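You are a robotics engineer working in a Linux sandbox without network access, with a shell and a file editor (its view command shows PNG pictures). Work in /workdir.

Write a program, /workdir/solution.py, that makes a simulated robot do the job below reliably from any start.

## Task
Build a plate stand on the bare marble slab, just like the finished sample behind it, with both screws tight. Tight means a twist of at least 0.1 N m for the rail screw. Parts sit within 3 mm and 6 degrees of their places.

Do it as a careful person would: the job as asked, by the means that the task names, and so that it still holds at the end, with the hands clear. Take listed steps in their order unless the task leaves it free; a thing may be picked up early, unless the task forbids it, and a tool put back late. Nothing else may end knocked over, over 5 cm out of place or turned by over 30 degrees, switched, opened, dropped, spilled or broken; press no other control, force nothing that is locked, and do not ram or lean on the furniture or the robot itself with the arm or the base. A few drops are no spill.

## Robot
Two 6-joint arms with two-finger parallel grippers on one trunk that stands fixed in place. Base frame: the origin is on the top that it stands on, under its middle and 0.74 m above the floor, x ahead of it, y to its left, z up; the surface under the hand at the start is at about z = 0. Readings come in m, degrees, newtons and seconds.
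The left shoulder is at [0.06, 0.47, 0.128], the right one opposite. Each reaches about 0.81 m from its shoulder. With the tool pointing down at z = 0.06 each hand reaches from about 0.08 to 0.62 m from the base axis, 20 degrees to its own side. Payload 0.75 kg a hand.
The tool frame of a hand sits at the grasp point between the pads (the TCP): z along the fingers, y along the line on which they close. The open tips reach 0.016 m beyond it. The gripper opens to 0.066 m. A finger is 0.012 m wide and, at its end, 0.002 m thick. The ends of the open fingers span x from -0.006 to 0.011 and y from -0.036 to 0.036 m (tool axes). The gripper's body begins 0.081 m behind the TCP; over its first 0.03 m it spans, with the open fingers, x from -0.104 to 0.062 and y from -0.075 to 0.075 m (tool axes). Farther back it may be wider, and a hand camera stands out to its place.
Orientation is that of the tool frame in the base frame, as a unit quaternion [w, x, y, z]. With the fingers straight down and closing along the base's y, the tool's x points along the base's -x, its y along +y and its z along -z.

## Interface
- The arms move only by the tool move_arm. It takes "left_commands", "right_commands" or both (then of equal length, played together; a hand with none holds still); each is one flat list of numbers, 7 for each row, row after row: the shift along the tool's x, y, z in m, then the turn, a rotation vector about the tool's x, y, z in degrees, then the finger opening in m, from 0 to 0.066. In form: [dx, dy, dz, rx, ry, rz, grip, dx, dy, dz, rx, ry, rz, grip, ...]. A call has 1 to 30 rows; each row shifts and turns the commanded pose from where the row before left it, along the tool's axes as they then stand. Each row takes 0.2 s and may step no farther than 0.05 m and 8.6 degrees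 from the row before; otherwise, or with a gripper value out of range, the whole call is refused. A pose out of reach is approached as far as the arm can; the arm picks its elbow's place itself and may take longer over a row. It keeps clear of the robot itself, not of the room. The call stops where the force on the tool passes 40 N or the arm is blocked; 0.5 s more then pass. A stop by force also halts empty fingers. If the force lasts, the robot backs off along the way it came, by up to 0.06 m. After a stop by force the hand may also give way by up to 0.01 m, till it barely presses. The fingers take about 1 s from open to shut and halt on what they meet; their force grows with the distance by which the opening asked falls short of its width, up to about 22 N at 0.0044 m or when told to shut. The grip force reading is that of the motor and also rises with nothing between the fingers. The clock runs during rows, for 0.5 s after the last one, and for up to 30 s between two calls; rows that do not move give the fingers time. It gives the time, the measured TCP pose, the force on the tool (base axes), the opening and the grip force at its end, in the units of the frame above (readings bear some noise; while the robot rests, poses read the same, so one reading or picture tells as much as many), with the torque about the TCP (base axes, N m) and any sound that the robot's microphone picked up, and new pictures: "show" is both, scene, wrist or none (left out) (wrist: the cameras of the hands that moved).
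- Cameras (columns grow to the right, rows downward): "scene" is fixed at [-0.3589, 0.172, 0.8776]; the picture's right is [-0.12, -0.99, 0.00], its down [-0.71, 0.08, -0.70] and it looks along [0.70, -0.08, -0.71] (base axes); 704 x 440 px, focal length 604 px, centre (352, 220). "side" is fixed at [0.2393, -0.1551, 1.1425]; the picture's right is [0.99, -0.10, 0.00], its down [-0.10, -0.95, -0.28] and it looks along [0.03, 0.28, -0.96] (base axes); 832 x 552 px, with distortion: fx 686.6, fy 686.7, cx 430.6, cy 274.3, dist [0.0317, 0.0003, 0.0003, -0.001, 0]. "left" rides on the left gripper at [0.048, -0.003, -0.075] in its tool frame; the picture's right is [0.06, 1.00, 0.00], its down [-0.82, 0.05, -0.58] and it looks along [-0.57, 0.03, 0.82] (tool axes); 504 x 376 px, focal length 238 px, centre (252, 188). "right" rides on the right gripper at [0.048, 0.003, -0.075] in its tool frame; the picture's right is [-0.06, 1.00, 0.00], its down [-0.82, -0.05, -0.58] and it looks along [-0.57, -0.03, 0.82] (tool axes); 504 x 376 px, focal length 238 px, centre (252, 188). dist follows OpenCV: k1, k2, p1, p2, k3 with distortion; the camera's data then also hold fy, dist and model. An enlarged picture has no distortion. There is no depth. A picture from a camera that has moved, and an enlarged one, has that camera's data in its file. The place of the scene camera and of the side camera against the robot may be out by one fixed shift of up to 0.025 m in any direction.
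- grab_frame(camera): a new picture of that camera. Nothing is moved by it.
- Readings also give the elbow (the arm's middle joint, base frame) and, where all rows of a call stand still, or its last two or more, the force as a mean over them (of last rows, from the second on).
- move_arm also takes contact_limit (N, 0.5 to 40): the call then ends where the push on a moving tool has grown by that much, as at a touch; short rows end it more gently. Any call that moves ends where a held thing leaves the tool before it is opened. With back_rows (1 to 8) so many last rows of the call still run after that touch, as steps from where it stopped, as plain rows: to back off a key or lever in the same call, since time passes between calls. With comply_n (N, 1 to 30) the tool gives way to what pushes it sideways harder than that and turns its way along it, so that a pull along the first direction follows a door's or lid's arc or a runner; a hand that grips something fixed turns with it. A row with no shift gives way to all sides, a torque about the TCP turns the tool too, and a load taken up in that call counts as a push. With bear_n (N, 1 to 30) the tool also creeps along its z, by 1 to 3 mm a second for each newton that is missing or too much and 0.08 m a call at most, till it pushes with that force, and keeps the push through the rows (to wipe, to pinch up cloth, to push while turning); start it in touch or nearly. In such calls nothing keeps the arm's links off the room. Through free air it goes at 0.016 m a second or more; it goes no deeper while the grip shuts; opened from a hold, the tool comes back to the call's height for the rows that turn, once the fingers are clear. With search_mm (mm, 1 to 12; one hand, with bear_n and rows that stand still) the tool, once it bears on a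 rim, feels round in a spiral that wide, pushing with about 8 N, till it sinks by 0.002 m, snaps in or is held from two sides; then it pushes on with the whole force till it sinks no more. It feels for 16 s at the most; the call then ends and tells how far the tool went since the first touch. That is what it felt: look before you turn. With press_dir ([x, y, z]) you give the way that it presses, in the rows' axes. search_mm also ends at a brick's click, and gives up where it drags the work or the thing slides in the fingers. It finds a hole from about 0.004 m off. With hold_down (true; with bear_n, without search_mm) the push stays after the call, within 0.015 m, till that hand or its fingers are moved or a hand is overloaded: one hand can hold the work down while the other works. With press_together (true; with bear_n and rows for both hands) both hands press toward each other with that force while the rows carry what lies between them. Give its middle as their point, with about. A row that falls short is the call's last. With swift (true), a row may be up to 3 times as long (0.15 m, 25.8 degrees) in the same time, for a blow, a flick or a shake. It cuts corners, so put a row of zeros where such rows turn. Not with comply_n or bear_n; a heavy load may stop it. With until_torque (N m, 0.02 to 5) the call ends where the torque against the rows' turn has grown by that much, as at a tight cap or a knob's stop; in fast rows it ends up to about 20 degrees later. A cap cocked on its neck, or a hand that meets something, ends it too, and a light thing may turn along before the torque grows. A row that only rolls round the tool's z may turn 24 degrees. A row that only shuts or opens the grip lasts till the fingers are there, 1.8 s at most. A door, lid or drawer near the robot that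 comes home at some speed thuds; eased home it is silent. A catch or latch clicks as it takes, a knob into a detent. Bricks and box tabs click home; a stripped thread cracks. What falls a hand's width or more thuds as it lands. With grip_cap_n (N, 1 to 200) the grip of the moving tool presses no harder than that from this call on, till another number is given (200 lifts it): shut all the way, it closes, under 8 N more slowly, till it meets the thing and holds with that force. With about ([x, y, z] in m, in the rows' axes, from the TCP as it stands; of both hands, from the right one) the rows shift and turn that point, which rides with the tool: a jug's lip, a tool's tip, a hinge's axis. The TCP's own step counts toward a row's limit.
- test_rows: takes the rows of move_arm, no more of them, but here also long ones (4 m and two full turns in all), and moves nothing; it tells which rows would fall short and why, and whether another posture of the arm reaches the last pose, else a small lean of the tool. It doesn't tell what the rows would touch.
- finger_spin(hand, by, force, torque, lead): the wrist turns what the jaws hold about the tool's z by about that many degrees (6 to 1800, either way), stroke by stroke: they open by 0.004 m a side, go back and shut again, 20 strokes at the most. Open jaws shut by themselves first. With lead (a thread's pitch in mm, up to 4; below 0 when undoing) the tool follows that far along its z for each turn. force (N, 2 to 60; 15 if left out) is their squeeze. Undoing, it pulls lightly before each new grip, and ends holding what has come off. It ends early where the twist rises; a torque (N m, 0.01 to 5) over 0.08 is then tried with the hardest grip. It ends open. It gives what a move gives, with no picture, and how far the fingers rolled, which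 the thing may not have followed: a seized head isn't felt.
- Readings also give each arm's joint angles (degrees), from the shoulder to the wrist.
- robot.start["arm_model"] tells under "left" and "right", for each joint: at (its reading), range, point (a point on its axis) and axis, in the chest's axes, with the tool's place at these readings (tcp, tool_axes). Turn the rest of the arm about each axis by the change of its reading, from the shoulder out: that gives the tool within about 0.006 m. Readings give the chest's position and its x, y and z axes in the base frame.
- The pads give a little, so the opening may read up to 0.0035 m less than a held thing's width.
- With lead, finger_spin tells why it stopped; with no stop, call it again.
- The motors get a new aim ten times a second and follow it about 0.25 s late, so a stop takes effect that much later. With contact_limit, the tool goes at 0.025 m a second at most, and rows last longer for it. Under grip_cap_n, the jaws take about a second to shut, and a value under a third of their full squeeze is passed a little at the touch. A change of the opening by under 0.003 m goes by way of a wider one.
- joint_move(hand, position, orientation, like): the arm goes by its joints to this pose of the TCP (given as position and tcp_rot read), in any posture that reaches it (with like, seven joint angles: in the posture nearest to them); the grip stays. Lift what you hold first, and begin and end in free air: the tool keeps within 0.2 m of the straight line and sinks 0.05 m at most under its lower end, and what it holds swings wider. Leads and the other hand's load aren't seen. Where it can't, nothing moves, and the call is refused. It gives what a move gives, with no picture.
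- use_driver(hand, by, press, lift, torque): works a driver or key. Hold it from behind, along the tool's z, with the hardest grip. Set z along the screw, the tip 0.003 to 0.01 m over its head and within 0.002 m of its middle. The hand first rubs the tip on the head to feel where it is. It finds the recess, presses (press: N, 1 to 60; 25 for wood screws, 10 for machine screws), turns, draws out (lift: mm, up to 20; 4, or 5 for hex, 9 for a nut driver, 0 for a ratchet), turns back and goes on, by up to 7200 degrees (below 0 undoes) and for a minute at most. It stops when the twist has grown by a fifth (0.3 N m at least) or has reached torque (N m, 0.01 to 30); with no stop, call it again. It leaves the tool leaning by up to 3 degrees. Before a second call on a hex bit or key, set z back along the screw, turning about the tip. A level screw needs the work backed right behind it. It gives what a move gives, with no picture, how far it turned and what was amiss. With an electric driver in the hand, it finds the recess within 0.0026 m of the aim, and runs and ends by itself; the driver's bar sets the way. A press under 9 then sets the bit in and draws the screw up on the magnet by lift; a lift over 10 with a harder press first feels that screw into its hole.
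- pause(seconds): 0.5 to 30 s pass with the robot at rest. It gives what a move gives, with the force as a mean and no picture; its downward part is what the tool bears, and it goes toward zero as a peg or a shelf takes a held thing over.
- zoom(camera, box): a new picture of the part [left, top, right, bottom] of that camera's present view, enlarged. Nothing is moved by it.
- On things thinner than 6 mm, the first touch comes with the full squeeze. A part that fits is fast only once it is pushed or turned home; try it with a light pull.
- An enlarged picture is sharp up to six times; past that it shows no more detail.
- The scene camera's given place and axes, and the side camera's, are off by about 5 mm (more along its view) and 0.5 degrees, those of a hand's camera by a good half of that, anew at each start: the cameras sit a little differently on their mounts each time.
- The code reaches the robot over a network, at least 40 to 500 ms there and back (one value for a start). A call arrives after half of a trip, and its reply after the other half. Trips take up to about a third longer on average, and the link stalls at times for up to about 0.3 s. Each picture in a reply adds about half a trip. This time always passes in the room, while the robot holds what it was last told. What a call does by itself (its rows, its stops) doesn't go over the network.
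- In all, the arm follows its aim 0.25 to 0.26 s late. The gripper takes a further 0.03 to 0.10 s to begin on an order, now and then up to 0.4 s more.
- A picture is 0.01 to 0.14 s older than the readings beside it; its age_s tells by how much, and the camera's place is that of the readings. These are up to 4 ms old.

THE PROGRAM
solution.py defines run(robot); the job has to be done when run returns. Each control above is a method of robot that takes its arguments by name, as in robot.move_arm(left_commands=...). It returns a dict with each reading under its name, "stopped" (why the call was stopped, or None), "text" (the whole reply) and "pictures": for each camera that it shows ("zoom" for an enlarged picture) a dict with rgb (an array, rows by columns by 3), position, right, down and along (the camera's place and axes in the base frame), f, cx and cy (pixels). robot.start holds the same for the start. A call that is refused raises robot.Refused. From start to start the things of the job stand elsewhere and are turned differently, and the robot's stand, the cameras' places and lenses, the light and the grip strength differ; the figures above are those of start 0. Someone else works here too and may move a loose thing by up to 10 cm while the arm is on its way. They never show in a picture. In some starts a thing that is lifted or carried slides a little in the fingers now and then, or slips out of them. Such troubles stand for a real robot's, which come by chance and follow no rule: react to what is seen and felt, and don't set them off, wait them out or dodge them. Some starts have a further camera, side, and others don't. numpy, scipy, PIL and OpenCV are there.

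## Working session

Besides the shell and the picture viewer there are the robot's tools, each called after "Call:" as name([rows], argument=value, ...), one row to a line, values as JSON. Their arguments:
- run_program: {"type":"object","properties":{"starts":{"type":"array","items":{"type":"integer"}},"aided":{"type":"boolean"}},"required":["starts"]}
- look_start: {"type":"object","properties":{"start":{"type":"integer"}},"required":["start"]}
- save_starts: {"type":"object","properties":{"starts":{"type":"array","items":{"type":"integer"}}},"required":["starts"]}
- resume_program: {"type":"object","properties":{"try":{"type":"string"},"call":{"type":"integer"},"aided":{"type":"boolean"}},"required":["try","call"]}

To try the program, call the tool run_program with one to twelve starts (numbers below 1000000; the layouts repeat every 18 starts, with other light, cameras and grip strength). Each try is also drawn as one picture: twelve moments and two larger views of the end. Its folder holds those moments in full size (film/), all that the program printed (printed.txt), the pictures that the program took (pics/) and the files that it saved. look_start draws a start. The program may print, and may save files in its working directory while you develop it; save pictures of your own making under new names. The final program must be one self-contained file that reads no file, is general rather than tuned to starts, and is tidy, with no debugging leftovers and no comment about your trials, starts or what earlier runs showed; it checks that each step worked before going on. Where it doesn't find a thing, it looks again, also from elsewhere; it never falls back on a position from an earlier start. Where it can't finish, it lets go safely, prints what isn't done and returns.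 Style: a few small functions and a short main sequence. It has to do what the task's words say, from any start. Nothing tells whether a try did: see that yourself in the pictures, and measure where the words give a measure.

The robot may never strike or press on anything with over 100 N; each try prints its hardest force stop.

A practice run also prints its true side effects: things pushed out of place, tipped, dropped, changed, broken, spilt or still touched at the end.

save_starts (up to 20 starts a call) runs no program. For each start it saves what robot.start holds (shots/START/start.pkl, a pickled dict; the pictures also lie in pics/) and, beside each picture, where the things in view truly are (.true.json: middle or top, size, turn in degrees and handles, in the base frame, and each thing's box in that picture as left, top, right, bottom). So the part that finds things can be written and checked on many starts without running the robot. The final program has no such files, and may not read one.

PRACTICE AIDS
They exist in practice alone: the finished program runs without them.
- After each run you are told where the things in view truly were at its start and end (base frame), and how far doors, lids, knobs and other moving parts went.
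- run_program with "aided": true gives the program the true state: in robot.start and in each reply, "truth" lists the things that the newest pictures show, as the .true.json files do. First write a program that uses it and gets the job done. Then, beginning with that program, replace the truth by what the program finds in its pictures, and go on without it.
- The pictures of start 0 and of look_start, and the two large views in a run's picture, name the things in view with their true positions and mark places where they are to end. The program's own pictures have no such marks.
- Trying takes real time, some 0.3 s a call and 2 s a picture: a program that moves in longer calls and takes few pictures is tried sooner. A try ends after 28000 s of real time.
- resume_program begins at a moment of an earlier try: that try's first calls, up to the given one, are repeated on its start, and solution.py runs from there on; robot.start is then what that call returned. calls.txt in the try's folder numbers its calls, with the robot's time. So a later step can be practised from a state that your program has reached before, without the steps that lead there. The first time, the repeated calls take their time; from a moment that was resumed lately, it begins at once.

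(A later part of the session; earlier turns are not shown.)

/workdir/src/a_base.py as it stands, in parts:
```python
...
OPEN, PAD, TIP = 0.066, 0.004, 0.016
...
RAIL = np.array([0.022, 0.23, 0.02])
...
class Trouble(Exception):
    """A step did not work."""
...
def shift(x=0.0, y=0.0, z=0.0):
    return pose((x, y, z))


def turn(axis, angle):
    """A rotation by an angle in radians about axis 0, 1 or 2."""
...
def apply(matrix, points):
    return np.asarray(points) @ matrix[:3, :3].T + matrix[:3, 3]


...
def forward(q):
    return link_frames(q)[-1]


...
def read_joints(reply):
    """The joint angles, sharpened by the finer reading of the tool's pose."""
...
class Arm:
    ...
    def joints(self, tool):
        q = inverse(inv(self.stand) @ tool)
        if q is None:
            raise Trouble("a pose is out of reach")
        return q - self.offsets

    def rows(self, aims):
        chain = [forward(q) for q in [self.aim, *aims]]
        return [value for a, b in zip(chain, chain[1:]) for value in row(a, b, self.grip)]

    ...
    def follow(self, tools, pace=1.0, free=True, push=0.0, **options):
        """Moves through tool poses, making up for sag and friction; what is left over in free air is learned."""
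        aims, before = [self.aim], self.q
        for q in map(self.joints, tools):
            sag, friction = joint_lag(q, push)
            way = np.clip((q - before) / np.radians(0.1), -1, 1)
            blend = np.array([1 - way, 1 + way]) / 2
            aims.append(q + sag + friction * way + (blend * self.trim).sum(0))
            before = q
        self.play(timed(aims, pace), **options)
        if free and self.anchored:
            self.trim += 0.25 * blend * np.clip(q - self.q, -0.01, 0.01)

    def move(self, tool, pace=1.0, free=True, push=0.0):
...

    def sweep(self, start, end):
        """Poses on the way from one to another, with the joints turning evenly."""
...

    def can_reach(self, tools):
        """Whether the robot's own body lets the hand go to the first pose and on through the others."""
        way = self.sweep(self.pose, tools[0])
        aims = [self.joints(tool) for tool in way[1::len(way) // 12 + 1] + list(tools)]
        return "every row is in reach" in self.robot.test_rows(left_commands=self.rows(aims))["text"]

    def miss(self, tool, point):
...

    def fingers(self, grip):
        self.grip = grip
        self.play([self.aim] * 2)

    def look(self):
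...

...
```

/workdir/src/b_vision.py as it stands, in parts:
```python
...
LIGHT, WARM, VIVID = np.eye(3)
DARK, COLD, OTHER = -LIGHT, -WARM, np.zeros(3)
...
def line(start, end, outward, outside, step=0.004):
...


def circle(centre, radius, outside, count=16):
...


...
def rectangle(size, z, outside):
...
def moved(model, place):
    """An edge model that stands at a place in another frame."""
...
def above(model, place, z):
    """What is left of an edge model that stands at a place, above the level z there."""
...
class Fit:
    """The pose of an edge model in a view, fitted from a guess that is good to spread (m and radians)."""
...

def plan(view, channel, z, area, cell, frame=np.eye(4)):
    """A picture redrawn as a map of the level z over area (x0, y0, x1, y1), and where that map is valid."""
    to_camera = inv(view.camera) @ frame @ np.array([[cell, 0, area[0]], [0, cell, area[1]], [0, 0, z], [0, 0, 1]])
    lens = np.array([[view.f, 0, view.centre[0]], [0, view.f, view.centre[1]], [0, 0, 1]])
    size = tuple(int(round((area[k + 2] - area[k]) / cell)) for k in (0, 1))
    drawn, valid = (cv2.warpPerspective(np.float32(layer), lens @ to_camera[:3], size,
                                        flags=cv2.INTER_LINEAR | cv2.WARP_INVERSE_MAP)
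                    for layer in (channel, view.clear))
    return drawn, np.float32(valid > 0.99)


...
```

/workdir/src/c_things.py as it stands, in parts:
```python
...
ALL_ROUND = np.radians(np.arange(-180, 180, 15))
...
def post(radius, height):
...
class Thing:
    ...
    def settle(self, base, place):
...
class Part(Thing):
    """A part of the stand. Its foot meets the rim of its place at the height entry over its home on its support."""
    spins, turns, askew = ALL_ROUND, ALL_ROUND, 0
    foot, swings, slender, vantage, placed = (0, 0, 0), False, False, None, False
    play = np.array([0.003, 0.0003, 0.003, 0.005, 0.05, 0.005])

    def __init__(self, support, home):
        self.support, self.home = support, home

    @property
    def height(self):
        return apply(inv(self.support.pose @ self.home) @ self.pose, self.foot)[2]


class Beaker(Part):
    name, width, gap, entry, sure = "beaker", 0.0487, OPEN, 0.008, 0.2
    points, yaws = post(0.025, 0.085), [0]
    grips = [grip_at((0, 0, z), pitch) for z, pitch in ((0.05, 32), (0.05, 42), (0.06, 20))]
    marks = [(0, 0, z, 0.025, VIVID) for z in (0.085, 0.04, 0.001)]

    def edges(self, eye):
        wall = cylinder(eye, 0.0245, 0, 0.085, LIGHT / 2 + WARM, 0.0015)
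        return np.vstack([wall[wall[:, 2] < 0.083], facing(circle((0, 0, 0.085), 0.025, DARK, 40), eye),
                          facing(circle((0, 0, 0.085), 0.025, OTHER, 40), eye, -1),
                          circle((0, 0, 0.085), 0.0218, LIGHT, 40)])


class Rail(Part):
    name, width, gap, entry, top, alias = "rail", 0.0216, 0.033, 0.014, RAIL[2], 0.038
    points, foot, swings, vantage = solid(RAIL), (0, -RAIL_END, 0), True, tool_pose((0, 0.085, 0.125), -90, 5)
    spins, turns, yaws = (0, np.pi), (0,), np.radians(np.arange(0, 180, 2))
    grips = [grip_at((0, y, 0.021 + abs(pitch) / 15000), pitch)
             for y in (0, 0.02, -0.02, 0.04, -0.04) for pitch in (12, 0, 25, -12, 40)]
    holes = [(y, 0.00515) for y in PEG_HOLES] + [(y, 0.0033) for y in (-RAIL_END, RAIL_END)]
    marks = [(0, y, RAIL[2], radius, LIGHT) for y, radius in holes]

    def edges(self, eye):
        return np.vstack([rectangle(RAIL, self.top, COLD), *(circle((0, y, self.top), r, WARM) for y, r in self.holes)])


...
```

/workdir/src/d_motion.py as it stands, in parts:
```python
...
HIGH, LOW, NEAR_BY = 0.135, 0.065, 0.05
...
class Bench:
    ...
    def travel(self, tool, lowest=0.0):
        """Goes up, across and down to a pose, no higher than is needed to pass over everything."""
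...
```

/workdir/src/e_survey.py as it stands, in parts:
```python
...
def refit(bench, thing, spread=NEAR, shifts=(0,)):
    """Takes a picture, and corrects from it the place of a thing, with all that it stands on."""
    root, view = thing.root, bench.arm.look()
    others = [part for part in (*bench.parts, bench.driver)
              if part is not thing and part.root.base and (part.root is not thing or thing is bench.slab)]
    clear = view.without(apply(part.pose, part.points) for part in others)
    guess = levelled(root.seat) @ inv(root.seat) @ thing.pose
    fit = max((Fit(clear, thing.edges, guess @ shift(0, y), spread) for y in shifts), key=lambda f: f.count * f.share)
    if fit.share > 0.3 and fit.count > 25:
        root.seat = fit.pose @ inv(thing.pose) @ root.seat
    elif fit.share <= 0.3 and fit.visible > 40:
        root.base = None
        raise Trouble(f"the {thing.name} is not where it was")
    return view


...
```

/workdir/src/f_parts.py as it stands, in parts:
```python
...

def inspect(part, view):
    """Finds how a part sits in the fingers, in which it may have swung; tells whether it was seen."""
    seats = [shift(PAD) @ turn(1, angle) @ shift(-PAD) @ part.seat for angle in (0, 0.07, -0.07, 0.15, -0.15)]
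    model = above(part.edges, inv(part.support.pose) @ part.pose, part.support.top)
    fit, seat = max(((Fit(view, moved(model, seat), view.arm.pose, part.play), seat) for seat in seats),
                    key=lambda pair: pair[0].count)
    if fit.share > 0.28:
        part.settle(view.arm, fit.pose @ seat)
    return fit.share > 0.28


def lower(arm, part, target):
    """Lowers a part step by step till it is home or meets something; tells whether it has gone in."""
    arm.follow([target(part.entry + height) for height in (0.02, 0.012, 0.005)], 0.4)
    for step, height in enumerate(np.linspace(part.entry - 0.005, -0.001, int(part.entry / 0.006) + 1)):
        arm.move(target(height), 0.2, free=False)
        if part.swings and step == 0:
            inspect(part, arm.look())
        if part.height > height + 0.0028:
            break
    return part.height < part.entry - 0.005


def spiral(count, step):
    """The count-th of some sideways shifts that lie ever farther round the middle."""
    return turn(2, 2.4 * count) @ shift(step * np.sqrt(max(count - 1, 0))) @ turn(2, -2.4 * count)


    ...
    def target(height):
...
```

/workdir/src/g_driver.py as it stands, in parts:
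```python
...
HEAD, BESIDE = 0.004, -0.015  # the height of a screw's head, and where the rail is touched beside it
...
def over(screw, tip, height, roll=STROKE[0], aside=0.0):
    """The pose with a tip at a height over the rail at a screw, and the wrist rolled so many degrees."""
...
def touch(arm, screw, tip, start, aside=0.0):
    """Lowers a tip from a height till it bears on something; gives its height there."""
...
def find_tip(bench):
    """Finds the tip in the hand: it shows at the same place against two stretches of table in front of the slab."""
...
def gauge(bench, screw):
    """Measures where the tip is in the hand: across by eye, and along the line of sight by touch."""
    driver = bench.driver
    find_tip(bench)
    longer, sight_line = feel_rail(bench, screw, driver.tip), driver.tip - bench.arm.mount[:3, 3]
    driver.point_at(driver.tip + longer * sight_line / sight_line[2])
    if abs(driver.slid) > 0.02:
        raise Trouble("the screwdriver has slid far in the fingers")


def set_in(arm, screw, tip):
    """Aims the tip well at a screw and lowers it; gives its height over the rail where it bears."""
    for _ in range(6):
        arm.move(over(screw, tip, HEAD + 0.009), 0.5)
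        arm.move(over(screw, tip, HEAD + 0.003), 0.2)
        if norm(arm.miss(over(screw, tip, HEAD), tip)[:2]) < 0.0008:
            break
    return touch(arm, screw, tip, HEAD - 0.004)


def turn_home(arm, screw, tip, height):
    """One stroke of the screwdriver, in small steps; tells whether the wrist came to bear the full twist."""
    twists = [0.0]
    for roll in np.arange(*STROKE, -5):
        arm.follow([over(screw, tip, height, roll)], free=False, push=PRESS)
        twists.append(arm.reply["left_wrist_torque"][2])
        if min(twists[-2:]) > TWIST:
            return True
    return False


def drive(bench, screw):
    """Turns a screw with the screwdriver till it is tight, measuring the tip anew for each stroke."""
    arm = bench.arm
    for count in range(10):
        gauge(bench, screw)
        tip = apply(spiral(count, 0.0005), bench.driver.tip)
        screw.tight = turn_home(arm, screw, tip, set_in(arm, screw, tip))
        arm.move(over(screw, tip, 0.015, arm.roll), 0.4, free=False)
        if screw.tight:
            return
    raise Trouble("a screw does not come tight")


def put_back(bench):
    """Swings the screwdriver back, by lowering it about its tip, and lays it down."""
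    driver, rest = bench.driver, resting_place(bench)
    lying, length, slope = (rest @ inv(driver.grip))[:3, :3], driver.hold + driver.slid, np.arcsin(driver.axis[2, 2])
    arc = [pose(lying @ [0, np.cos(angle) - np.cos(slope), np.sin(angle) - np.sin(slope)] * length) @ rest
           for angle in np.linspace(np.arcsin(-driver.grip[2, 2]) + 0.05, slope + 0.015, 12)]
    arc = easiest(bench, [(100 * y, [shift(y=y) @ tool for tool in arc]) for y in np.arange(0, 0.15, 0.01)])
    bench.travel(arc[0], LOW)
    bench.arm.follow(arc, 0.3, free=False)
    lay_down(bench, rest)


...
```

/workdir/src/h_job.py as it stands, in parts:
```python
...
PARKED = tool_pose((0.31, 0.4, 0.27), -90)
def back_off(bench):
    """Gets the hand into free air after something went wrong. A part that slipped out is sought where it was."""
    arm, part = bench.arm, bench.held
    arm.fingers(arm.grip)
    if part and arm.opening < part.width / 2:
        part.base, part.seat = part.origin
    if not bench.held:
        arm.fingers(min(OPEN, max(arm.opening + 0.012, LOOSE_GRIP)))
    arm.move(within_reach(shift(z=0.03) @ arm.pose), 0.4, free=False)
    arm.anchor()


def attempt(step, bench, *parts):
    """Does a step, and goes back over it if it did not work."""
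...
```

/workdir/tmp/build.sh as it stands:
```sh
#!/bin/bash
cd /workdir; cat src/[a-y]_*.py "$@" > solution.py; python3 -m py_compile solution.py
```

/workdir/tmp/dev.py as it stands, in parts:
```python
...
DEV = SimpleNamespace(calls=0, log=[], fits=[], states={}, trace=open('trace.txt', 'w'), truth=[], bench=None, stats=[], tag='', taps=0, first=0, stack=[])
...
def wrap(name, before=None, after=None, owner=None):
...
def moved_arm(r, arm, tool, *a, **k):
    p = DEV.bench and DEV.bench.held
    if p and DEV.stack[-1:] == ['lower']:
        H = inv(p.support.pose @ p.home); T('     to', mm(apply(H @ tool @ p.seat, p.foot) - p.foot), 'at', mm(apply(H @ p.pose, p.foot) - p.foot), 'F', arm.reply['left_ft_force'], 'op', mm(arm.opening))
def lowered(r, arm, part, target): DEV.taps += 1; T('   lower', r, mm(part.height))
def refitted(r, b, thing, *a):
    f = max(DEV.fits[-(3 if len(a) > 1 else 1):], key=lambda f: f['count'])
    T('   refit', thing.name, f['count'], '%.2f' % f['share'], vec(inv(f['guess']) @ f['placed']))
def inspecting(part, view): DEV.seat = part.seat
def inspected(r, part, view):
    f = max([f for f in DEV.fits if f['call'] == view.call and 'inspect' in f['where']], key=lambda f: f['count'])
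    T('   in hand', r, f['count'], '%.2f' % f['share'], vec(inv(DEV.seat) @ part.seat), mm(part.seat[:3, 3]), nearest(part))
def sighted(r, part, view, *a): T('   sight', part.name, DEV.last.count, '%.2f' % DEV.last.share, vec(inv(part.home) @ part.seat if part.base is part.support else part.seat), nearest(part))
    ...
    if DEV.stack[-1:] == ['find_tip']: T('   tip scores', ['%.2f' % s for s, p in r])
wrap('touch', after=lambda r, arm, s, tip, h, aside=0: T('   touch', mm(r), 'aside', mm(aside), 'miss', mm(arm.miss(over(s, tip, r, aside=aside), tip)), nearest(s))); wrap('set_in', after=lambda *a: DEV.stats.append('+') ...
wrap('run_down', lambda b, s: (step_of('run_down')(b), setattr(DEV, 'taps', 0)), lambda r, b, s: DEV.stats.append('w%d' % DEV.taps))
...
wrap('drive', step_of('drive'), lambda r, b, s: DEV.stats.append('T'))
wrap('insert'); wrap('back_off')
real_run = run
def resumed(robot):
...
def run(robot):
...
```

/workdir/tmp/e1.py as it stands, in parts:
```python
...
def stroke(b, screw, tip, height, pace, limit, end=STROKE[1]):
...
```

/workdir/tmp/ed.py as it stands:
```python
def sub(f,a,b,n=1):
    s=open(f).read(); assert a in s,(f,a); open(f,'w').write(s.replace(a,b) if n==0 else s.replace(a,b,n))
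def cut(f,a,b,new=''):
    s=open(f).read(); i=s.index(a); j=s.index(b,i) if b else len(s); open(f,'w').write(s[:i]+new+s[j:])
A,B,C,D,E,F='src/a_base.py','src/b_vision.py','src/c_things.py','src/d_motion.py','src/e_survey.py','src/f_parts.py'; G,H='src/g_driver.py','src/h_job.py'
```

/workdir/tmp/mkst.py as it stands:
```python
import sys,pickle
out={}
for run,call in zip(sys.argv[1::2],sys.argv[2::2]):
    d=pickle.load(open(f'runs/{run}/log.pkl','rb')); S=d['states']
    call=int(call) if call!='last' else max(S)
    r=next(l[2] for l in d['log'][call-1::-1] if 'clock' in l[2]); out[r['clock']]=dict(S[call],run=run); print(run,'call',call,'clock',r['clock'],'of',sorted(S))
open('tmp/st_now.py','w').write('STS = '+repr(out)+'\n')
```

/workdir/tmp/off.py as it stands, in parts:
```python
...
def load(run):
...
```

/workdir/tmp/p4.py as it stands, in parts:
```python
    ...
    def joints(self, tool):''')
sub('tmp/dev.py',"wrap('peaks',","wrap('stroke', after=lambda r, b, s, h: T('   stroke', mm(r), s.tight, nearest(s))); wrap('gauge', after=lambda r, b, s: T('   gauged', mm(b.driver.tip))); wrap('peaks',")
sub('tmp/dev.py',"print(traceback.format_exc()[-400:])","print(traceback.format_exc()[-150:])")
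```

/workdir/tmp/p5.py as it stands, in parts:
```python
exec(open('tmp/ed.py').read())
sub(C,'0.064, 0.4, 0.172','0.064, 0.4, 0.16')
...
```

```bash
cd /workdir; cat > tmp/rd.py <<'E'
import sys,pickle,numpy as np
exec(open('src/a_base.py').read())
np.set_printoptions(suppress=True,precision=1,linewidth=200)
d=pickle.load(open(f'runs/{sys.argv[1]}/log.pkl','rb')); L=d['log']; S=d['states']; A=S[max(S)]['arm']
for a in sys.argv[2:]:
  c0,c1=map(int,a.split('-'))
  for c in range(c0,c1+1):
    n,k,r=L[c-1]
    if 'left_position' not in r: continue
    T=np.array(A['stand'])@forward(read_joints(r)+A['offsets'])
    t=[(np.array(t['centre'])*1000,np.array(t['foot_top_z'])*1000,t['tilt'],t['yaw']) for t in r.get('truth',[]) if 'driver' in t['name']]
    print(c,r['clock'],T[:3,3]*1000,'z',T[:3,2].round(2)*100,'op',r['left_opening']*1000,r['left_gripper_force'],'F',r['left_ft_force'],r.get('sound',''),t)
E
python3 tmp/rd.py 048_start16 337-344 354-360 371-377; python3 tmp/rd.py 048_start2 314-320;  python3 tmp/rd.py 048_start17 328-336
```

```text
337 601.5 [453.1 107.4  62.9] z [ 20. -54. -82.] op 65.69999999999999 0.1 F [-6.0, 4.6, 1.2]  [(array([495.,  35.,  15.]), array([ 0., 31.]), 0, -69.0)]
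338 603.0 [453.4 106.4  63.6] z [ 20. -54. -82.] op 54.699999999999996 0.1 F [-5.3, 4.6, 1.5]  [(array([495.,  35.,  15.]), array([ 0., 31.]), 0, -69.0)]
339 604.5 [459.7  90.9  38.9] z [ 20. -53. -82.] op 54.699999999999996 0.1 F [-6.1, 5.5, 2.1]  [(array([495.,  35.,  15.]), array([ 0., 31.]), 0, -69.0)]
340 606.0 [464.8  80.8  22.2] z [ 20. -54. -82.] op 54.699999999999996 0.0 F [-5.8, 4.9, 1.8]  [(array([495.,  35.,  15.]), array([ 0., 31.]), 0, -69.0)]
341 607.4 [464.7  79.   22.8] z [ 20. -54. -82.] op 32.7 32.9 F [-3.3, 2.6, 1.6]  [(array([495.,  34.,  16.]), array([ 0., 32.]), 0, -69.0)]
342 609.4 [465.2  79.2  49.1] z [ 21. -54. -82.] op 2.1 0.0 F [-0.8, -1.2, -5.0]  [(array([498.,  37.,  15.]), array([ 0., 31.]), 0, -69.0)]
343 610.2 [465.2  78.6  49.7] z [ 21. -54. -81.] op 0.0 25.6 F [1.9, -1.3, 1.0]  [(array([498.,  37.,  15.]), array([ 0., 31.]), 0, -69.0)]
344 611.4 [465.1  78.6  49.7] z [ 21. -54. -81.] op 0.0 26.0 F [2.6, -1.1, 0.7]  [(array([498.,  37.,  15.]), array([ 0., 31.]), 0, -69.0)]
354 623.8 [456.5 107.5  65.1] z [ 19. -54. -82.] op 65.69999999999999 0.1 F [-6.1, 4.3, 1.8]  [(array([498.,  37.,  15.]), array([ 0., 31.]), 0, -69.0)]
355 625.2 [456.6 106.8  65.6] z [ 19. -54. -82.] op 54.699999999999996 0.0 F [-4.7, 3.8, 0.6]  [(array([498.,  37.,  15.]), array([ 0., 31.]), 0, -69.0)]
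356 626.8 [464.2  92.   40.7] z [ 19. -54. -82.] op 54.699999999999996 0.0 F [-6.2, 5.0, 0.6]  [(array([498.,  37.,  15.]), array([ 0., 31.]), 0, -69.0)]
357 628.3 [469.6  81.7  25.5] z [ 20. -54. -82.] op 54.699999999999996 0.0 F [-2.9, 3.7, 2.1]  [(array([498.,  37.,  15.]), array([ 0., 31.]), 0, -69.0)]
358 629.8 [469.2  79.2  26.2] z [ 20. -55. -81.] op 32.7 32.8 F [-2.7, 3.1, 0.6]  [(array([497.,  35.,  16.]), array([ 0., 32.]), 0, -71.0)]
359 631.9 [469.   79.3  52.1] z [ 19. -55. -81.] op 0.0 25.4 F [-0.8, -0.1, -6.3]  [(array([499.,  37.,  15.]), array([ 0., 31.]), 0, -72.0)]
360 632.8 [469.   78.6  52.7] z [ 19. -55. -81.] op 0.0 25.6 F [2.2, -0.8, 0.7]  [(array([499.,  37.,  15.]), array([ 0., 31.]), 0, -72.0)]
371 646.3 [461.  111.3  64.3] z [ 17. -55. -82.] op 65.9 0.0 F [-5.2, 5.1, 1.3]  [(array([499.,  37.,  15.]), array([ 0., 31.]), 0, -72.0)]
372 647.8 [461.6 110.9  64.4] z [ 17. -55. -82.] op 54.9 0.0 F [-4.9, 4.3, 0.5]  [(array([499.,  37.,  15.]), array([ 0., 31.]), 0, -72.0)]
373 649.3 [468.2  95.1  40.2] z [ 16. -55. -82.] op 54.9 0.1 F [-5.3, 4.9, 0.8]  [(array([499.,  37.,  15.]), array([ 0., 31.]), 0, -72.0)]
374 650.8 [470.8  83.9  24.5] z [ 17. -55. -82.] op 54.9 0.1 F [-7.2, 4.3, 1.6]  [(array([499.,  37.,  15.]), array([ 0., 31.]), 0, -72.0)]
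375 652.4 [472.5  82.3  24.7] z [ 17. -55. -82.] op 32.5 32.7 F [-1.8, 1.4, 1.0]  [(array([500.,  37.,  16.]), array([ 0., 32.]), 0, -72.0)]
376 654.5 [474.1  82.4  49.7] z [ 18. -55. -82.] op 32.5 33.6 F [0.1, 0.8, -5.7]  [(array([502.,  37.,  41.]), array([25., 57.]), 0, -72.0)]
377 656.0 [474.2  82.1  93.2] z [ 18. -55. -82.] op 32.5 32.9 F [1.3, -0.5, -5.3]  [(array([503.,  37.,  84.]), array([ 69., 100.]), 0, -72.0)]
314 644.4 [488.   -2.   63.9] z [ 14. -56. -82.] op 66.10000000000001 0.1 F [-7.6, 7.0, 0.2]  [(array([ 500., -100.,   15.]), array([ 0., 31.]), 0, -77.0)]
315 646.2 [489.1  -1.7  64.1] z [ 14. -56. -82.] op 54.9 0.0 F [-8.0, 7.9, 0.1]  [(array([ 500., -100.,   15.]), array([ 0., 31.]), 0, -77.0)]
316 647.9 [495.8 -16.9  40.7] z [ 14. -56. -82.] op 54.9 0.0 F [-9.0, 7.8, 0.1]  [(array([ 500., -100.,   15.]), array([ 0., 31.]), 0, -77.0)]
317 649.6 [497.  -27.8  24. ] z [ 14. -56. -82.] op 54.9 0.0 F [-7.9, 7.3, 1.4]  [(array([ 500., -100.,   15.]), array([ 0., 31.]), 0, -77.0)]
318 651.3 [496.8 -28.6  24. ] z [ 14. -56. -82.] op 32.800000000000004 19.8 F [-8.4, 9.0, 0.9]  [(array([ 501., -100.,   15.]), array([ 0., 31.]), 0, -77.0)]
319 653.6 [496.5 -28.4  45.1] z [ 13. -55. -82.] op 32.800000000000004 20.4 F [4.1, -3.3, -5.4]  [(array([ 499., -100.,   36.]), array([19., 52.]), 1, -78.0)]
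320 655.5 [495.2 -28.   90.2] z [ 13. -55. -83.] op 32.800000000000004 20.3 F [1.7, -2.0, -4.7]  [(array([ 498., -100.,   80.]), array([63., 98.]), 1, -78.0)]
328 634.7 [539.5  69.3  63.8] z [ -1. -57. -82.] op 66.10000000000001 0.0 F [-10.2, 7.0, 0.1]  [(array([530., -27.,  15.]), array([ 0., 31.]), 0, -96.0)]
329 635.7 [539.5  69.2  64. ] z [ -1. -57. -82.] op 66.10000000000001 0.0 F [-9.8, 6.3, -0.1]  [(array([530., -27.,  15.]), array([ 0., 31.]), 0, -96.0)]
330 637.4 [541.   68.6  64.5] z [ -0. -57. -82.] op 55.1 0.2 F [-3.5, 3.2, 1.1]  [(array([530., -27.,  15.]), array([ 0., 31.]), 0, -96.0)]
331 639.0 [540.7  52.1  40.1] z [ -1. -58. -82.] op 55.1 0.1 F [-11.1, 7.6, 1.2]  [(array([530., -27.,  15.]), array([ 0., 31.]), 0, -96.0)]
332 640.6 [541.3  42.8  24.8] z [  0. -57. -82.] op 55.1 0.0 F [-5.4, 4.2, 1.4]  [(array([530., -27.,  15.]), array([ 0., 31.]), 0, -96.0)]
333 642.2 [542.1  41.7  25. ] z [  1. -57. -82.] op 33.5 32.8 F [1.9, 0.3, 3.1]  [(array([531., -27.,  15.]), array([ 0., 31.]), 0, -97.0)]
334 644.5 [541.5  41.5  47.4] z [  0. -57. -82.] op 33.5 32.8 F [3.2, -2.1, -5.6]  [(array([531., -27.,  38.]), array([22., 53.]), 0, -97.0)]
335 646.3 [542.2  42.1 100.1] z [  1. -58. -82.] op 33.5 32.7 F [-1.8, 1.4, -2.9]  [(array([531., -27.,  90.]), array([ 75., 106.]), 0, -97.0)]
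336 650.6 [237.6  52.1 173. ] z [  -0.    1. -100.] op 32.800000000000004 30.3 F [4.8, -10.1, -0.4]  [(array([277.,  44., 130.]), array([ 57., 203.]), 36, -6.0)]
```

```bash
cd /workdir; python3 - <<'E'
exec(open('tmp/ed.py').read())
sub(A,'''        aims, before = [self.aim], self.q
''','''        aims, before, way = [self.aim], self.q, 0
''')
sub(A,'way = np.clip((q - before) / np.radians(0.1), -1, 1)','way = np.clip(way + (q - before) / np.radians(0.1), -1, 1)')
sub(A,'''        way = self.sweep(self.pose, tools[0])
        aims = [self.joints(tool) for tool in way[1::len(way) // 12 + 1] + list(tools)]
        return "every row is in reach" in self.robot.test_rows(left_commands=self.rows(aims))["text"]
''','''        with suppress(Trouble):
            way = self.sweep(self.pose, tools[0])
            aims = [self.joints(tool) for tool in way[1::len(way) // 12 + 1] + list(tools)]
            return "every row is in reach" in self.robot.test_rows(left_commands=self.rows(aims))["text"]
        return False
''')
sub(A,'''    def fingers(self, grip):
''','''    def hover(self, tool, point):
        """Comes down to a pose, and does so again till a point in the hand is well in line."""
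        for count in range(6):
            if count:
                self.move(shift(z=0.008) @ tool, 0.5)
            self.move(tool, 0.3)
            if norm(self.miss(tool, point)[:2]) < 0.0007 + 0.0001 * count:
                return

    def fingers(self, grip):
''')
sub(C,"rectangle(RAIL, self.top, COLD), *(circle((0, y, self.top), r, WARM) for y, r in self.holes)])",
 "rectangle(RAIL, self.top, COLD + DARK / 2),\n                          *(circle((0, y, self.top), radius, LIGHT) for y, radius in self.holes)])")
sub(C,'''    spins, turns, askew = ALL_ROUND, ALL_ROUND, 0
''','''    spins, turns, askew, slides = ALL_ROUND, ALL_ROUND, 0, []
''')
sub(C,'''    points, yaws = post(0.025, 0.085), [0]
''','''    points, yaws, slides = post(0.025, 0.085), [0], [shift(z=z) for z in (-0.01, -0.005, 0.005)]
''')
sub(C,'''    spins, turns, yaws = (0, np.pi), (0,), np.radians(np.arange(0, 180, 2))
''','''    spins, turns, yaws = (0, np.pi), (0,), np.radians(np.arange(0, 180, 2))
    slides = [shift(y=y) for y in (-alias, -0.006, 0.006, alias)]
'''.replace('(-alias, -0.006, 0.006, alias)','(-0.038, -0.006, 0.006, 0.038)'))
sub(E,'''    fit = max((Fit(clear, thing.edges, guess @ shift(0, y), spread) for y in shifts), key=lambda f: f.count * f.share)
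''','''    fits = [Fit(clear, thing.edges, guess @ shift(0, y), spread) for y in shifts]
    fit = fits[best_of(fits)]
''')
sub(B,'''def plan(view,''','''def best_of(fits):
    """Which of some fits is the best; the first is the one expected, and has the benefit of the doubt."""
    return np.argmax([fit.count * fit.share * (1.15 if fit is fits[0] else 1) for fit in fits])


def plan(view,''')
cut(F,'def inspect(','def spiral(','''def inspect(part, view):
    """Finds how a part sits in the fingers, in which it may have swung or slid; tells whether it was seen."""
    seats = [shift(PAD) @ turn(1, angle) @ shift(-PAD) @ part.seat @ slide
             for slide in [np.eye(4), *part.slides] for angle in (0, 0.07, -0.07, 0.15, -0.15)]
    model = above(part.edges, inv(part.support.pose) @ part.pose, part.support.top)
    fits = [Fit(view, moved(model, seat), view.arm.pose, part.play) for seat in seats]
    best = best_of(fits)
    if fits[best].share > 0.28:
        part.settle(view.arm, fits[best].pose @ seats[best])
    return fits[best].share > 0.28


def lower(arm, part, target):
    """Lowers a part step by step till it is home or meets something; tells whether it has gone in."""
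    arm.hover(target(part.entry + 0.005), apply(part.seat, part.foot))
    for step, height in enumerate(np.linspace(part.entry - 0.005, -0.001, int(part.entry / 0.006) + 1)):
        arm.move(target(height), 0.2, free=False)
        if part.swings and step == 0:
            inspect(part, arm.look())
        if part.height > height + 0.0028:
            break
    return part.height < part.entry - 0.005


''')
cut(G,'def set_in(','def turn_home(','')
sub(G,'''    """Measures where the tip is in the hand: across by eye, and along the line of sight by touch."""
''','''    """Measures where the tip is in the hand: along the line of sight by touch, and across it by eye."""
''')
sub(G,'''        raise Trouble("the screwdriver has slid far in the fingers")
''','''        raise Trouble("the screwdriver has slid far in the fingers")
    find_tip(bench)
''')
cut(G,'def drive(','def put_back(','''def drive(bench, screw):
    """Turns a screw with the screwdriver till it is tight, measuring the tip anew for each stroke."""
    arm = bench.arm
    for count in range(10):
        gauge(bench, screw)
        tip = apply(spiral(count, 0.0005), bench.driver.tip)
        bench.travel(over(screw, tip, HEAD + 0.015), LOW)
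        refit(bench, screw.support)
        arm.hover(over(screw, tip, HEAD + 0.003), tip)
        height = touch(arm, screw, tip, HEAD - 0.004)
        screw.tight = height > 0.0005 and turn_home(arm, screw, tip, height)
        arm.move(over(screw, tip, 0.015, arm.roll), 0.4, free=False)
        if screw.tight:
            return
    raise Trouble("a screw does not come tight")


''')
sub(H,'''    arm.fingers(arm.grip)
''','''    with suppress(Trouble):
        arm.fingers(arm.grip)
''')
f='tmp/dev.py'
sub(f,"wrap('set_in', after=lambda *a: DEV.stats.append('+'))","wrap('turn_home', after=lambda *a: DEV.stats.append('+'))")
sub(f,"if p and DEV.stack[-1:] == ['lower']:","if p and 'lower' in DEV.stack[-2:]:")
sub(f,"T('     to',","T('     to' if DEV.stack[-1] == 'lower' else '     hv',")
sub(f,"wrap('insert');","wrap('hover', owner=Arm); wrap('best_of', after=lambda r, fits: setattr(DEV, 'best', (DEV.fits[r - len(fits)], r))); wrap('insert');")
sub(f,"    f = max(DEV.fits[-(3 if len(a) > 1 else 1):], key=lambda f: f['count'])\n    T('   refit', thing.name,","    f = DEV.best[0]\n    T('   refit', thing.name, '#%d' % DEV.best[1],")
sub(f,"    f = max([f for f in DEV.fits if f['call'] == view.call and 'inspect' in f['where']], key=lambda f: f['count'])\n    T('   in hand', r,","    f = DEV.best[0]\n    T('   in hand', r, '#%d' % DEV.best[1],")
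E
tmp/build.sh tmp/dev.py; ls tmp/e*.py; tail -30 $(ls -t tmp/e[0-9]*.py | head -1); grep -n '===' runs/048_start8/trace.txt runs/048_start15/trace.txt runs/048_start4/trace.txt | cut -c1-80
```

```text
tmp/e1.py
tmp/e10.py
tmp/e11.py
tmp/e12.py
tmp/e13.py
tmp/e14.py
tmp/e15.py
tmp/e16.py
tmp/e2.py
tmp/e3.py
tmp/e4.py
tmp/e5.py
tmp/e6.py
tmp/e7.py
tmp/e8.py
tmp/e9.py
tmp/ed.py
tmp/ef.py
def yaw_now(b, screw):
    b.arm.look(); c = [t for t in DEV.truth if t['name'] == 'rail screw']; p = apply(DEV.W, screw.pose[:3, 3])
    t = min(c, key=lambda t: norm(np.array(t['centre'][:2]) - p[:2])); return t['yaw'], mm(t['centre']).tolist()
def stroke(b, screw, tip, height, pace, limit, end=STROKE[1]):
    arm = b.arm
    roll_to(arm, screw, tip, height + 0.003, STROKE[0])
    arm.move(over(screw, tip, height), 0.2, free=False)
    arm.fingers(0); why = ''
    screw.support.seat = screw.support.home
    try: roll_to(arm, screw, tip, height, end, pace, push=4, **({'until_torque': limit} if limit else {}))
    except Trouble as e: why = str(e)[:60]
    q, mz, op = arm.roll, arm.reply['left_wrist_torque'][2], arm.opening
    arm.fingers(LOOSE_GRIP)
    if why: arm.move(over(screw, tip, 0.012, arm.roll), 0.5, free=False); arm.anchor()
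    T('STROKE h %.1f pace %s limit %s: roll %.0f Mz %.2f op %.1f' % (height * 1000, pace, limit, q, mz, op * 1000), yaw_now(b, screw), why)
    return why
def trial(b, screw, pace, limit):
    arm = b.arm
    check(b, screw.support); arm.grip = 0
    tip = FINGERTIPS + (0, 0, feel_rail(b, screw, FINGERTIPS))
    arm.move(over(screw, tip, 0.017)); head = touch(arm, screw, tip, 0.009)
    arm.move(over(screw, tip, head + 0.008), 0.5, free=False); arm.fingers(LOOSE_GRIP); T('STROKE start', yaw_now(b, screw))
    for height in np.arange(head - 0.006, -0.0035, -0.00075): stroke(b, screw, tip, max(height, -0.001), pace, limit)
    for p, l in ((pace, 0.1), (pace, 0.2), (pace, 0.3), (3, 0.3), (3, 0.45)): stroke(b, screw, tip, -0.001, p, l, 45)
    arm.move(over(screw, tip, 0.02, arm.roll), 0.5, free=False)
def experiment(robot):
    b = resumed(robot)
    trial(b, b.screws[0], 3, 0.15)
    attempt(mount, b, b.screws[1])
    trial(b, b.screws[1], 1, 0.15)
runs/048_start8/trace.txt:3:27 === mount beaker 0
runs/048_start8/trace.txt:11:45 === mount beaker 0
runs/048_start8/trace.txt:20:56 === mount beaker 0
runs/048_start8/trace.txt:28:66 === mount beaker 0
runs/048_start8/trace.txt:32:72 === mount beaker 0
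runs/048_start8/trace.txt:40:82 === mount beaker 0
runs/048_start15/trace.txt:3:27 === mount beaker 0
runs/048_start15/trace.txt:6:35 === mount beaker 0
runs/048_start15/trace.txt:24:72 === mount rail 1
runs/048_start15/trace.txt:44:106 === mount rail 2
runs/048_start15/trace.txt:131:206 === mount rail 2
runs/048_start15/trace.txt:171:249 === mount rail 2
runs/048_start15/trace.txt:174:257 === mount rail 2
runs/048_start15/trace.txt:177:265 === mount rail 2
runs/048_start15/trace.txt:180:273 === mount rail 2
runs/048_start4/trace.txt:3:30 === mount beaker 0
runs/048_start4/trace.txt:15:52 === mount rail 1
runs/048_start4/trace.txt:35:85 === mount rail 2
runs/048_start4/trace.txt:80:144 === mount screw 3
runs/048_start4/trace.txt:94:168 === run_down
runs/048_start4/trace.txt:113:239 === mount screw 4
runs/048_start4/trace.txt:127:264 === run_down
runs/048_start4/trace.txt:146:335 === take_driver
runs/048_start4/trace.txt:152:351 === swing_upright
runs/048_start4/trace.txt:153:357 === drive
runs/048_start4/trace.txt:187:404 === drive
runs/048_start4/trace.txt:211:441 === put_back
runs/048_start4/trace.txt:214:456 === mount peg 5
runs/048_start4/trace.txt:239:489 === mount peg 6
runs/048_start4/trace.txt:252:509 === mount peg 7
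runs/048_start4/trace.txt:265:529 === mount peg 8
runs/048_start4/trace.txt:282:553 === mount peg 9
runs/048_start4/trace.txt:295:573 === mount peg 10
runs/048_start4/trace.txt:332:618 === mount peg 11
runs/048_start4/trace.txt:345:640 === mount peg 12
runs/048_start4/trace.txt:382:686 === mount peg 13
runs/048_start4/trace.txt:431:744 === mount peg 14
```

```bash
cd /workdir; cat > tmp/e17.py <<'E'
def experiment(robot):
    b = resumed(robot); run = ST['run']
    if run.endswith('t8'): todo = [b.beaker, *b.rails]
    elif run.endswith('t15'): todo = [b.rails[1]]
    elif run.endswith('t2'): todo = []; attempt(tighten, b)
    else: todo = [p for p in b.pegs if not p.placed]
    for p in todo: attempt(mount, b, p)
    b.travel(PARKED, HIGH)
E
python3 tmp/mkst.py 048_start8 27 048_start15 106 048_start9 543 048_start17 477 048_start2 302; tmp/build.sh tmp/dev.py tmp/st_now.py tmp/e17.py
```

```text
048_start8 call 27 clock 54.8 of [27, 45, 56, 66, 72, 82]
048_start15 call 106 clock 186.1 of [27, 35, 72, 106, 206, 249, 257, 265, 273]
048_start9 call 543 clock 1060.0 of [34, 54, 88, 115, 139, 210, 234, 305, 321, 327, 372, 419, 433, 453, 482, 502, 523, 543, 579, 615, 651, 687, 723]
048_start17 call 477 clock 881.5 of [28, 50, 78, 126, 150, 221, 246, 317, 334, 340, 388, 426, 440, 477, 533, 557, 593, 636, 681, 727, 761, 795]
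048_start2 call 302 clock 620.4 of [28, 50, 84, 111, 135, 206, 231, 302, 319, 325, 509, 518, 536, 542, 689, 728, 742, 767, 791, 812, 836, 856, 881, 915, 941, 963]
```

Call:
resume_program(try="048_start8", call=27, aided=true)

```text
start 8: the program ran to its end; ended at 219 s after 98 calls; force stops 0; side effects: none; picture: runs/049_start8/film.png
truly, at the start (base frame, m): beech rail middle [0.374, 0.387, 0.01], turned 94.0 degrees; short peg middle [0.268, 0.4, 0.039], turned 57.0 degrees; short peg middle [0.249, 0.369, 0.039], turned 57.0 degrees; short peg middle [0.229, 0.339, 0.039], turned 57.0 degrees; short peg middle [0.21, 0.309, 0.039], turned 57.0 degrees; short peg middle [0.19, 0.279, 0.039], turned 57.0 degrees; beech rail middle [0.543, 0.38, 0.01], turned -71.0 degrees; long peg middle [0.309, 0.373, 0.059], turned 57.0 degrees; long peg middle [0.289, 0.343, 0.059], turned 57.0 degrees; long peg middle [0.27, 0.313, 0.059], turned 57.0 degrees; long peg middle [0.25, 0.283, 0.059], turned 57.0 degrees; long peg middle [0.23, 0.253, 0.059], turned 57.0 degrees; cutlery beaker middle [0.43, 0.216, 0.043], turned 29.0 degrees; rail screw middle [0.168, 0.245, 0.022], turned 57.0 degrees; rail screw middle [0.209, 0.219, 0.022], turned 57.0 degrees; filter bowl middle [0.36, -0.428, 0.08], turned -90.0 degrees
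truly, at the end (base frame, m): beech rail middle [0.309, 0.03, 0.028], turned 90.0 degrees; short peg middle [0.268, 0.4, 0.039], turned 57.0 degrees; short peg middle [0.249, 0.369, 0.039], turned 57.0 degrees; short peg middle [0.229, 0.339, 0.039], turned 57.0 degrees; short peg middle [0.21, 0.309, 0.039], turned 57.0 degrees; short peg middle [0.19, 0.279, 0.039], turned 57.0 degrees; beech rail middle [0.392, 0.03, 0.028], turned -90.0 degrees; long peg middle [0.309, 0.373, 0.059], turned 57.0 degrees; long peg middle [0.289, 0.343, 0.059], turned 57.0 degrees; long peg middle [0.27, 0.313, 0.059], turned 57.0 degrees; long peg middle [0.25, 0.283, 0.059], turned 57.0 degrees; long peg middle [0.23, 0.253, 0.059], turned 57.0 degrees; cutlery beaker middle [0.35, -0.122, 0.061], turned -3.0 degrees; rail screw middle [0.168, 0.245, 0.022], turned 57.0 degrees; rail screw middle [0.209, 0.219, 0.022], turned 57.0 degrees; filter bowl middle [0.36, -0.428, 0.08], turned -90.0 degrees
b1 r1 r1 | 98 calls 255 s
```

Call:
resume_program(try="048_start15", call=106, aided=true)

```text
start 15: the program ran to its end; ended at 239 s after 34 calls; force stops 0; side effects: none; picture: runs/050_start15/film.png
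truly, at the start (base frame, m): beech rail middle [0.144, 0.225, 0.01], turned 58.0 degrees; short peg middle [0.306, 0.435, 0.039], turned 88.0 degrees; short peg middle [0.305, 0.399, 0.039], turned 88.0 degrees; short peg middle [0.304, 0.363, 0.039], turned 88.0 degrees; short peg middle [0.303, 0.327, 0.039], turned 88.0 degrees; short peg middle [0.302, 0.291, 0.039], turned 88.0 degrees; beech rail middle [0.536, 0.348, 0.01], turned 68.0 degrees; long peg middle [0.354, 0.433, 0.059], turned 88.0 degrees; long peg middle [0.353, 0.397, 0.059], turned 88.0 degrees; long peg middle [0.352, 0.361, 0.059], turned 88.0 degrees; long peg middle [0.351, 0.325, 0.059], turned 88.0 degrees; long peg middle [0.35, 0.289, 0.059], turned 88.0 degrees; cutlery beaker middle [0.509, 0.159, 0.043], turned 107.0 degrees; rail screw middle [0.301, 0.251, 0.022], turned 88.0 degrees; rail screw middle [0.349, 0.249, 0.022], turned 88.0 degrees; filter bowl middle [0.36, -0.428, 0.08], turned -90.0 degrees
truly, at the end (base frame, m): beech rail middle [0.308, 0.03, 0.028], turned 90.0 degrees; short peg middle [0.306, 0.435, 0.039], turned 88.0 degrees; short peg middle [0.305, 0.399, 0.039], turned 88.0 degrees; short peg middle [0.304, 0.363, 0.039], turned 88.0 degrees; short peg middle [0.303, 0.327, 0.039], turned 88.0 degrees; short peg middle [0.302, 0.291, 0.039], turned 88.0 degrees; beech rail middle [0.393, 0.03, 0.028], turned -90.0 degrees; long peg middle [0.354, 0.433, 0.059], turned 88.0 degrees; long peg middle [0.353, 0.397, 0.059], turned 88.0 degrees; long peg middle [0.352, 0.361, 0.059], turned 88.0 degrees; long peg middle [0.351, 0.325, 0.059], turned 88.0 degrees; long peg middle [0.35, 0.289, 0.059], turned 88.0 degrees; cutlery beaker middle [0.35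, -0.121, 0.061], turned 89.0 degrees; rail screw middle [0.301, 0.251, 0.022], turned 88.0 degrees; rail screw middle [0.349, 0.249, 0.022], turned 88.0 degrees; filter bowl middle [0.36, -0.428, 0.08], turned -90.0 degrees
r1 | 34 calls 83 s
```

Call:
resume_program(try="048_start9", call=543, aided=true)

```text
start 9: the program ran to its end; ended at 1359 s after 222 calls; force stops 0; side effects: none; picture: runs/051_start9/film.png
truly, at the start (base frame, m): beech rail middle [0.312, 0.397, 0.01], turned -97.0 degrees; short peg middle [0.075, 0.361, 0.039], turned 91.0 degrees; short peg middle [0.075, 0.325, 0.039], turned 91.0 degrees; short peg middle [0.075, 0.289, 0.039], turned 91.0 degrees; short peg middle [0.076, 0.253, 0.039], turned 91.0 degrees; short peg middle [0.076, 0.217, 0.039], turned 91.0 degrees; beech rail middle [0.402, 0.431, 0.01], turned -92.0 degrees; long peg middle [0.123, 0.361, 0.059], turned 91.0 degrees; long peg middle [0.123, 0.325, 0.059], turned 91.0 degrees; long peg middle [0.123, 0.289, 0.059], turned 91.0 degrees; long peg middle [0.124, 0.253, 0.059], turned 91.0 degrees; long peg middle [0.124, 0.217, 0.059], turned 91.0 degrees; cutlery beaker middle [0.389, 0.232, 0.043], turned -122.0 degrees; rail screw middle [0.077, 0.177, 0.022], turned 91.0 degrees; rail screw middle [0.125, 0.177, 0.022], turned 91.0 degrees; filter bowl middle [0.26, -0.482, 0.08], turned 13.0 degrees
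truly, at the end (base frame, m): beech rail middle [0.207, 0.08, 0.028], turned -90.0 degrees; short peg middle [0.207, 0.005, 0.056], turned 101.0 degrees; short peg middle [0.207, 0.042, 0.056], turned 105.0 degrees; short peg middle [0.207, 0.08, 0.056], turned 104.0 degrees; short peg middle [0.207, 0.118, 0.056], turned 105.0 degrees; short peg middle [0.207, 0.156, 0.055], turned 98.0 degrees; beech rail middle [0.292, 0.08, 0.028], turned -90.0 degrees; long peg middle [0.292, 0.004, 0.076], turned 105.0 degrees; long peg middle [0.292, 0.042, 0.076], turned 91.0 degrees; long peg middle [0.292, 0.08, 0.076], turned 104.0 degrees; long peg middle [0.292, 0.118, 0.075], turned 105.0 degrees; long peg middle [0.292, 0.157, 0.075], turned 91.0 degrees; cutlery beaker middle [0.25, -0.071, 0.061], turned -166.0 degrees; rail screw middle [0.207, 0.184, 0.026], turned 71.0 degrees; rail screw middle [0.291, 0.185, 0.026], turned -92.0 degrees; filter bowl middle [0.26, -0.482, 0.08], turned 13.0 degrees
That did not work: the block is not where it was
!84 p1 p1 p2 p1 p2 | 222 calls 416 s
```

Call:
resume_program(try="048_start17", call=477, aided=true)

```text
start 17: the program ran to its end; ended at 1298 s after 251 calls; force stops 0; side effects: none; picture: runs/052_start17/film.png
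truly, at the start (base frame, m): beech rail middle [0.226, 0.381, 0.01], turned -100.0 degrees; short peg middle [0.301, 0.448, 0.039], turned 91.0 degrees; short peg middle [0.301, 0.412, 0.039], turned 91.0 degrees; short peg middle [0.302, 0.376, 0.039], turned 91.0 degrees; short peg middle [0.302, 0.34, 0.039], turned 91.0 degrees; short peg middle [0.303, 0.304, 0.039], turned 91.0 degrees; beech rail middle [0.498, 0.278, 0.01], turned -56.0 degrees; long peg middle [0.349, 0.449, 0.059], turned 91.0 degrees; long peg middle [0.349, 0.413, 0.059], turned 91.0 degrees; long peg middle [0.35, 0.377, 0.059], turned 91.0 degrees; long peg middle [0.35, 0.341, 0.059], turned 91.0 degrees; long peg middle [0.351, 0.305, 0.059], turned 91.0 degrees; cutlery beaker middle [0.491, 0.129, 0.043], turned -168.0 degrees; rail screw middle [0.304, 0.264, 0.022], turned 91.0 degrees; rail screw middle [0.352, 0.265, 0.022], turned 91.0 degrees; bare marble slab middle [0.35, 0.0, 0.016], turned -90.0 degrees
truly, at the end (base frame, m): beech rail middle [0.307, 0.03, 0.028], turned -90.0 degrees; short peg middle [0.307, -0.046, 0.056], turned 105.0 degrees; short peg middle [0.307, -0.008, 0.056], turned 90.0 degrees; short peg middle [0.307, 0.03, 0.056], turned 91.0 degrees; short peg middle [0.307, 0.068, 0.056], turned 105.0 degrees; short peg middle [0.307, 0.106, 0.055], turned 60.0 degrees; beech rail middle [0.391, 0.03, 0.028], turned -90.0 degrees; long peg middle [0.392, -0.046, 0.076], turned 112.0 degrees; long peg middle [0.392, -0.008, 0.076], turned 91.0 degrees; long peg middle [0.392, 0.03, 0.076], turned 92.0 degrees; long peg middle [0.391, 0.068, 0.076], turned 91.0 degrees; long peg middle [0.391, 0.106, 0.075], turned 46.0 degrees; cutlery beaker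 middle [0.35, -0.121, 0.061], turned 178.0 degrees; rail screw middle [0.307, 0.134, 0.026], turned 24.0 degrees; rail screw middle [0.391, 0.134, 0.026], turned -115.0 degrees; filter bowl middle [0.36, -0.428, 0.08], turned -90.0 degrees
p4 p2 p1 p1 p1 p3 p1 p1 p1 | 251 calls 433 s
```

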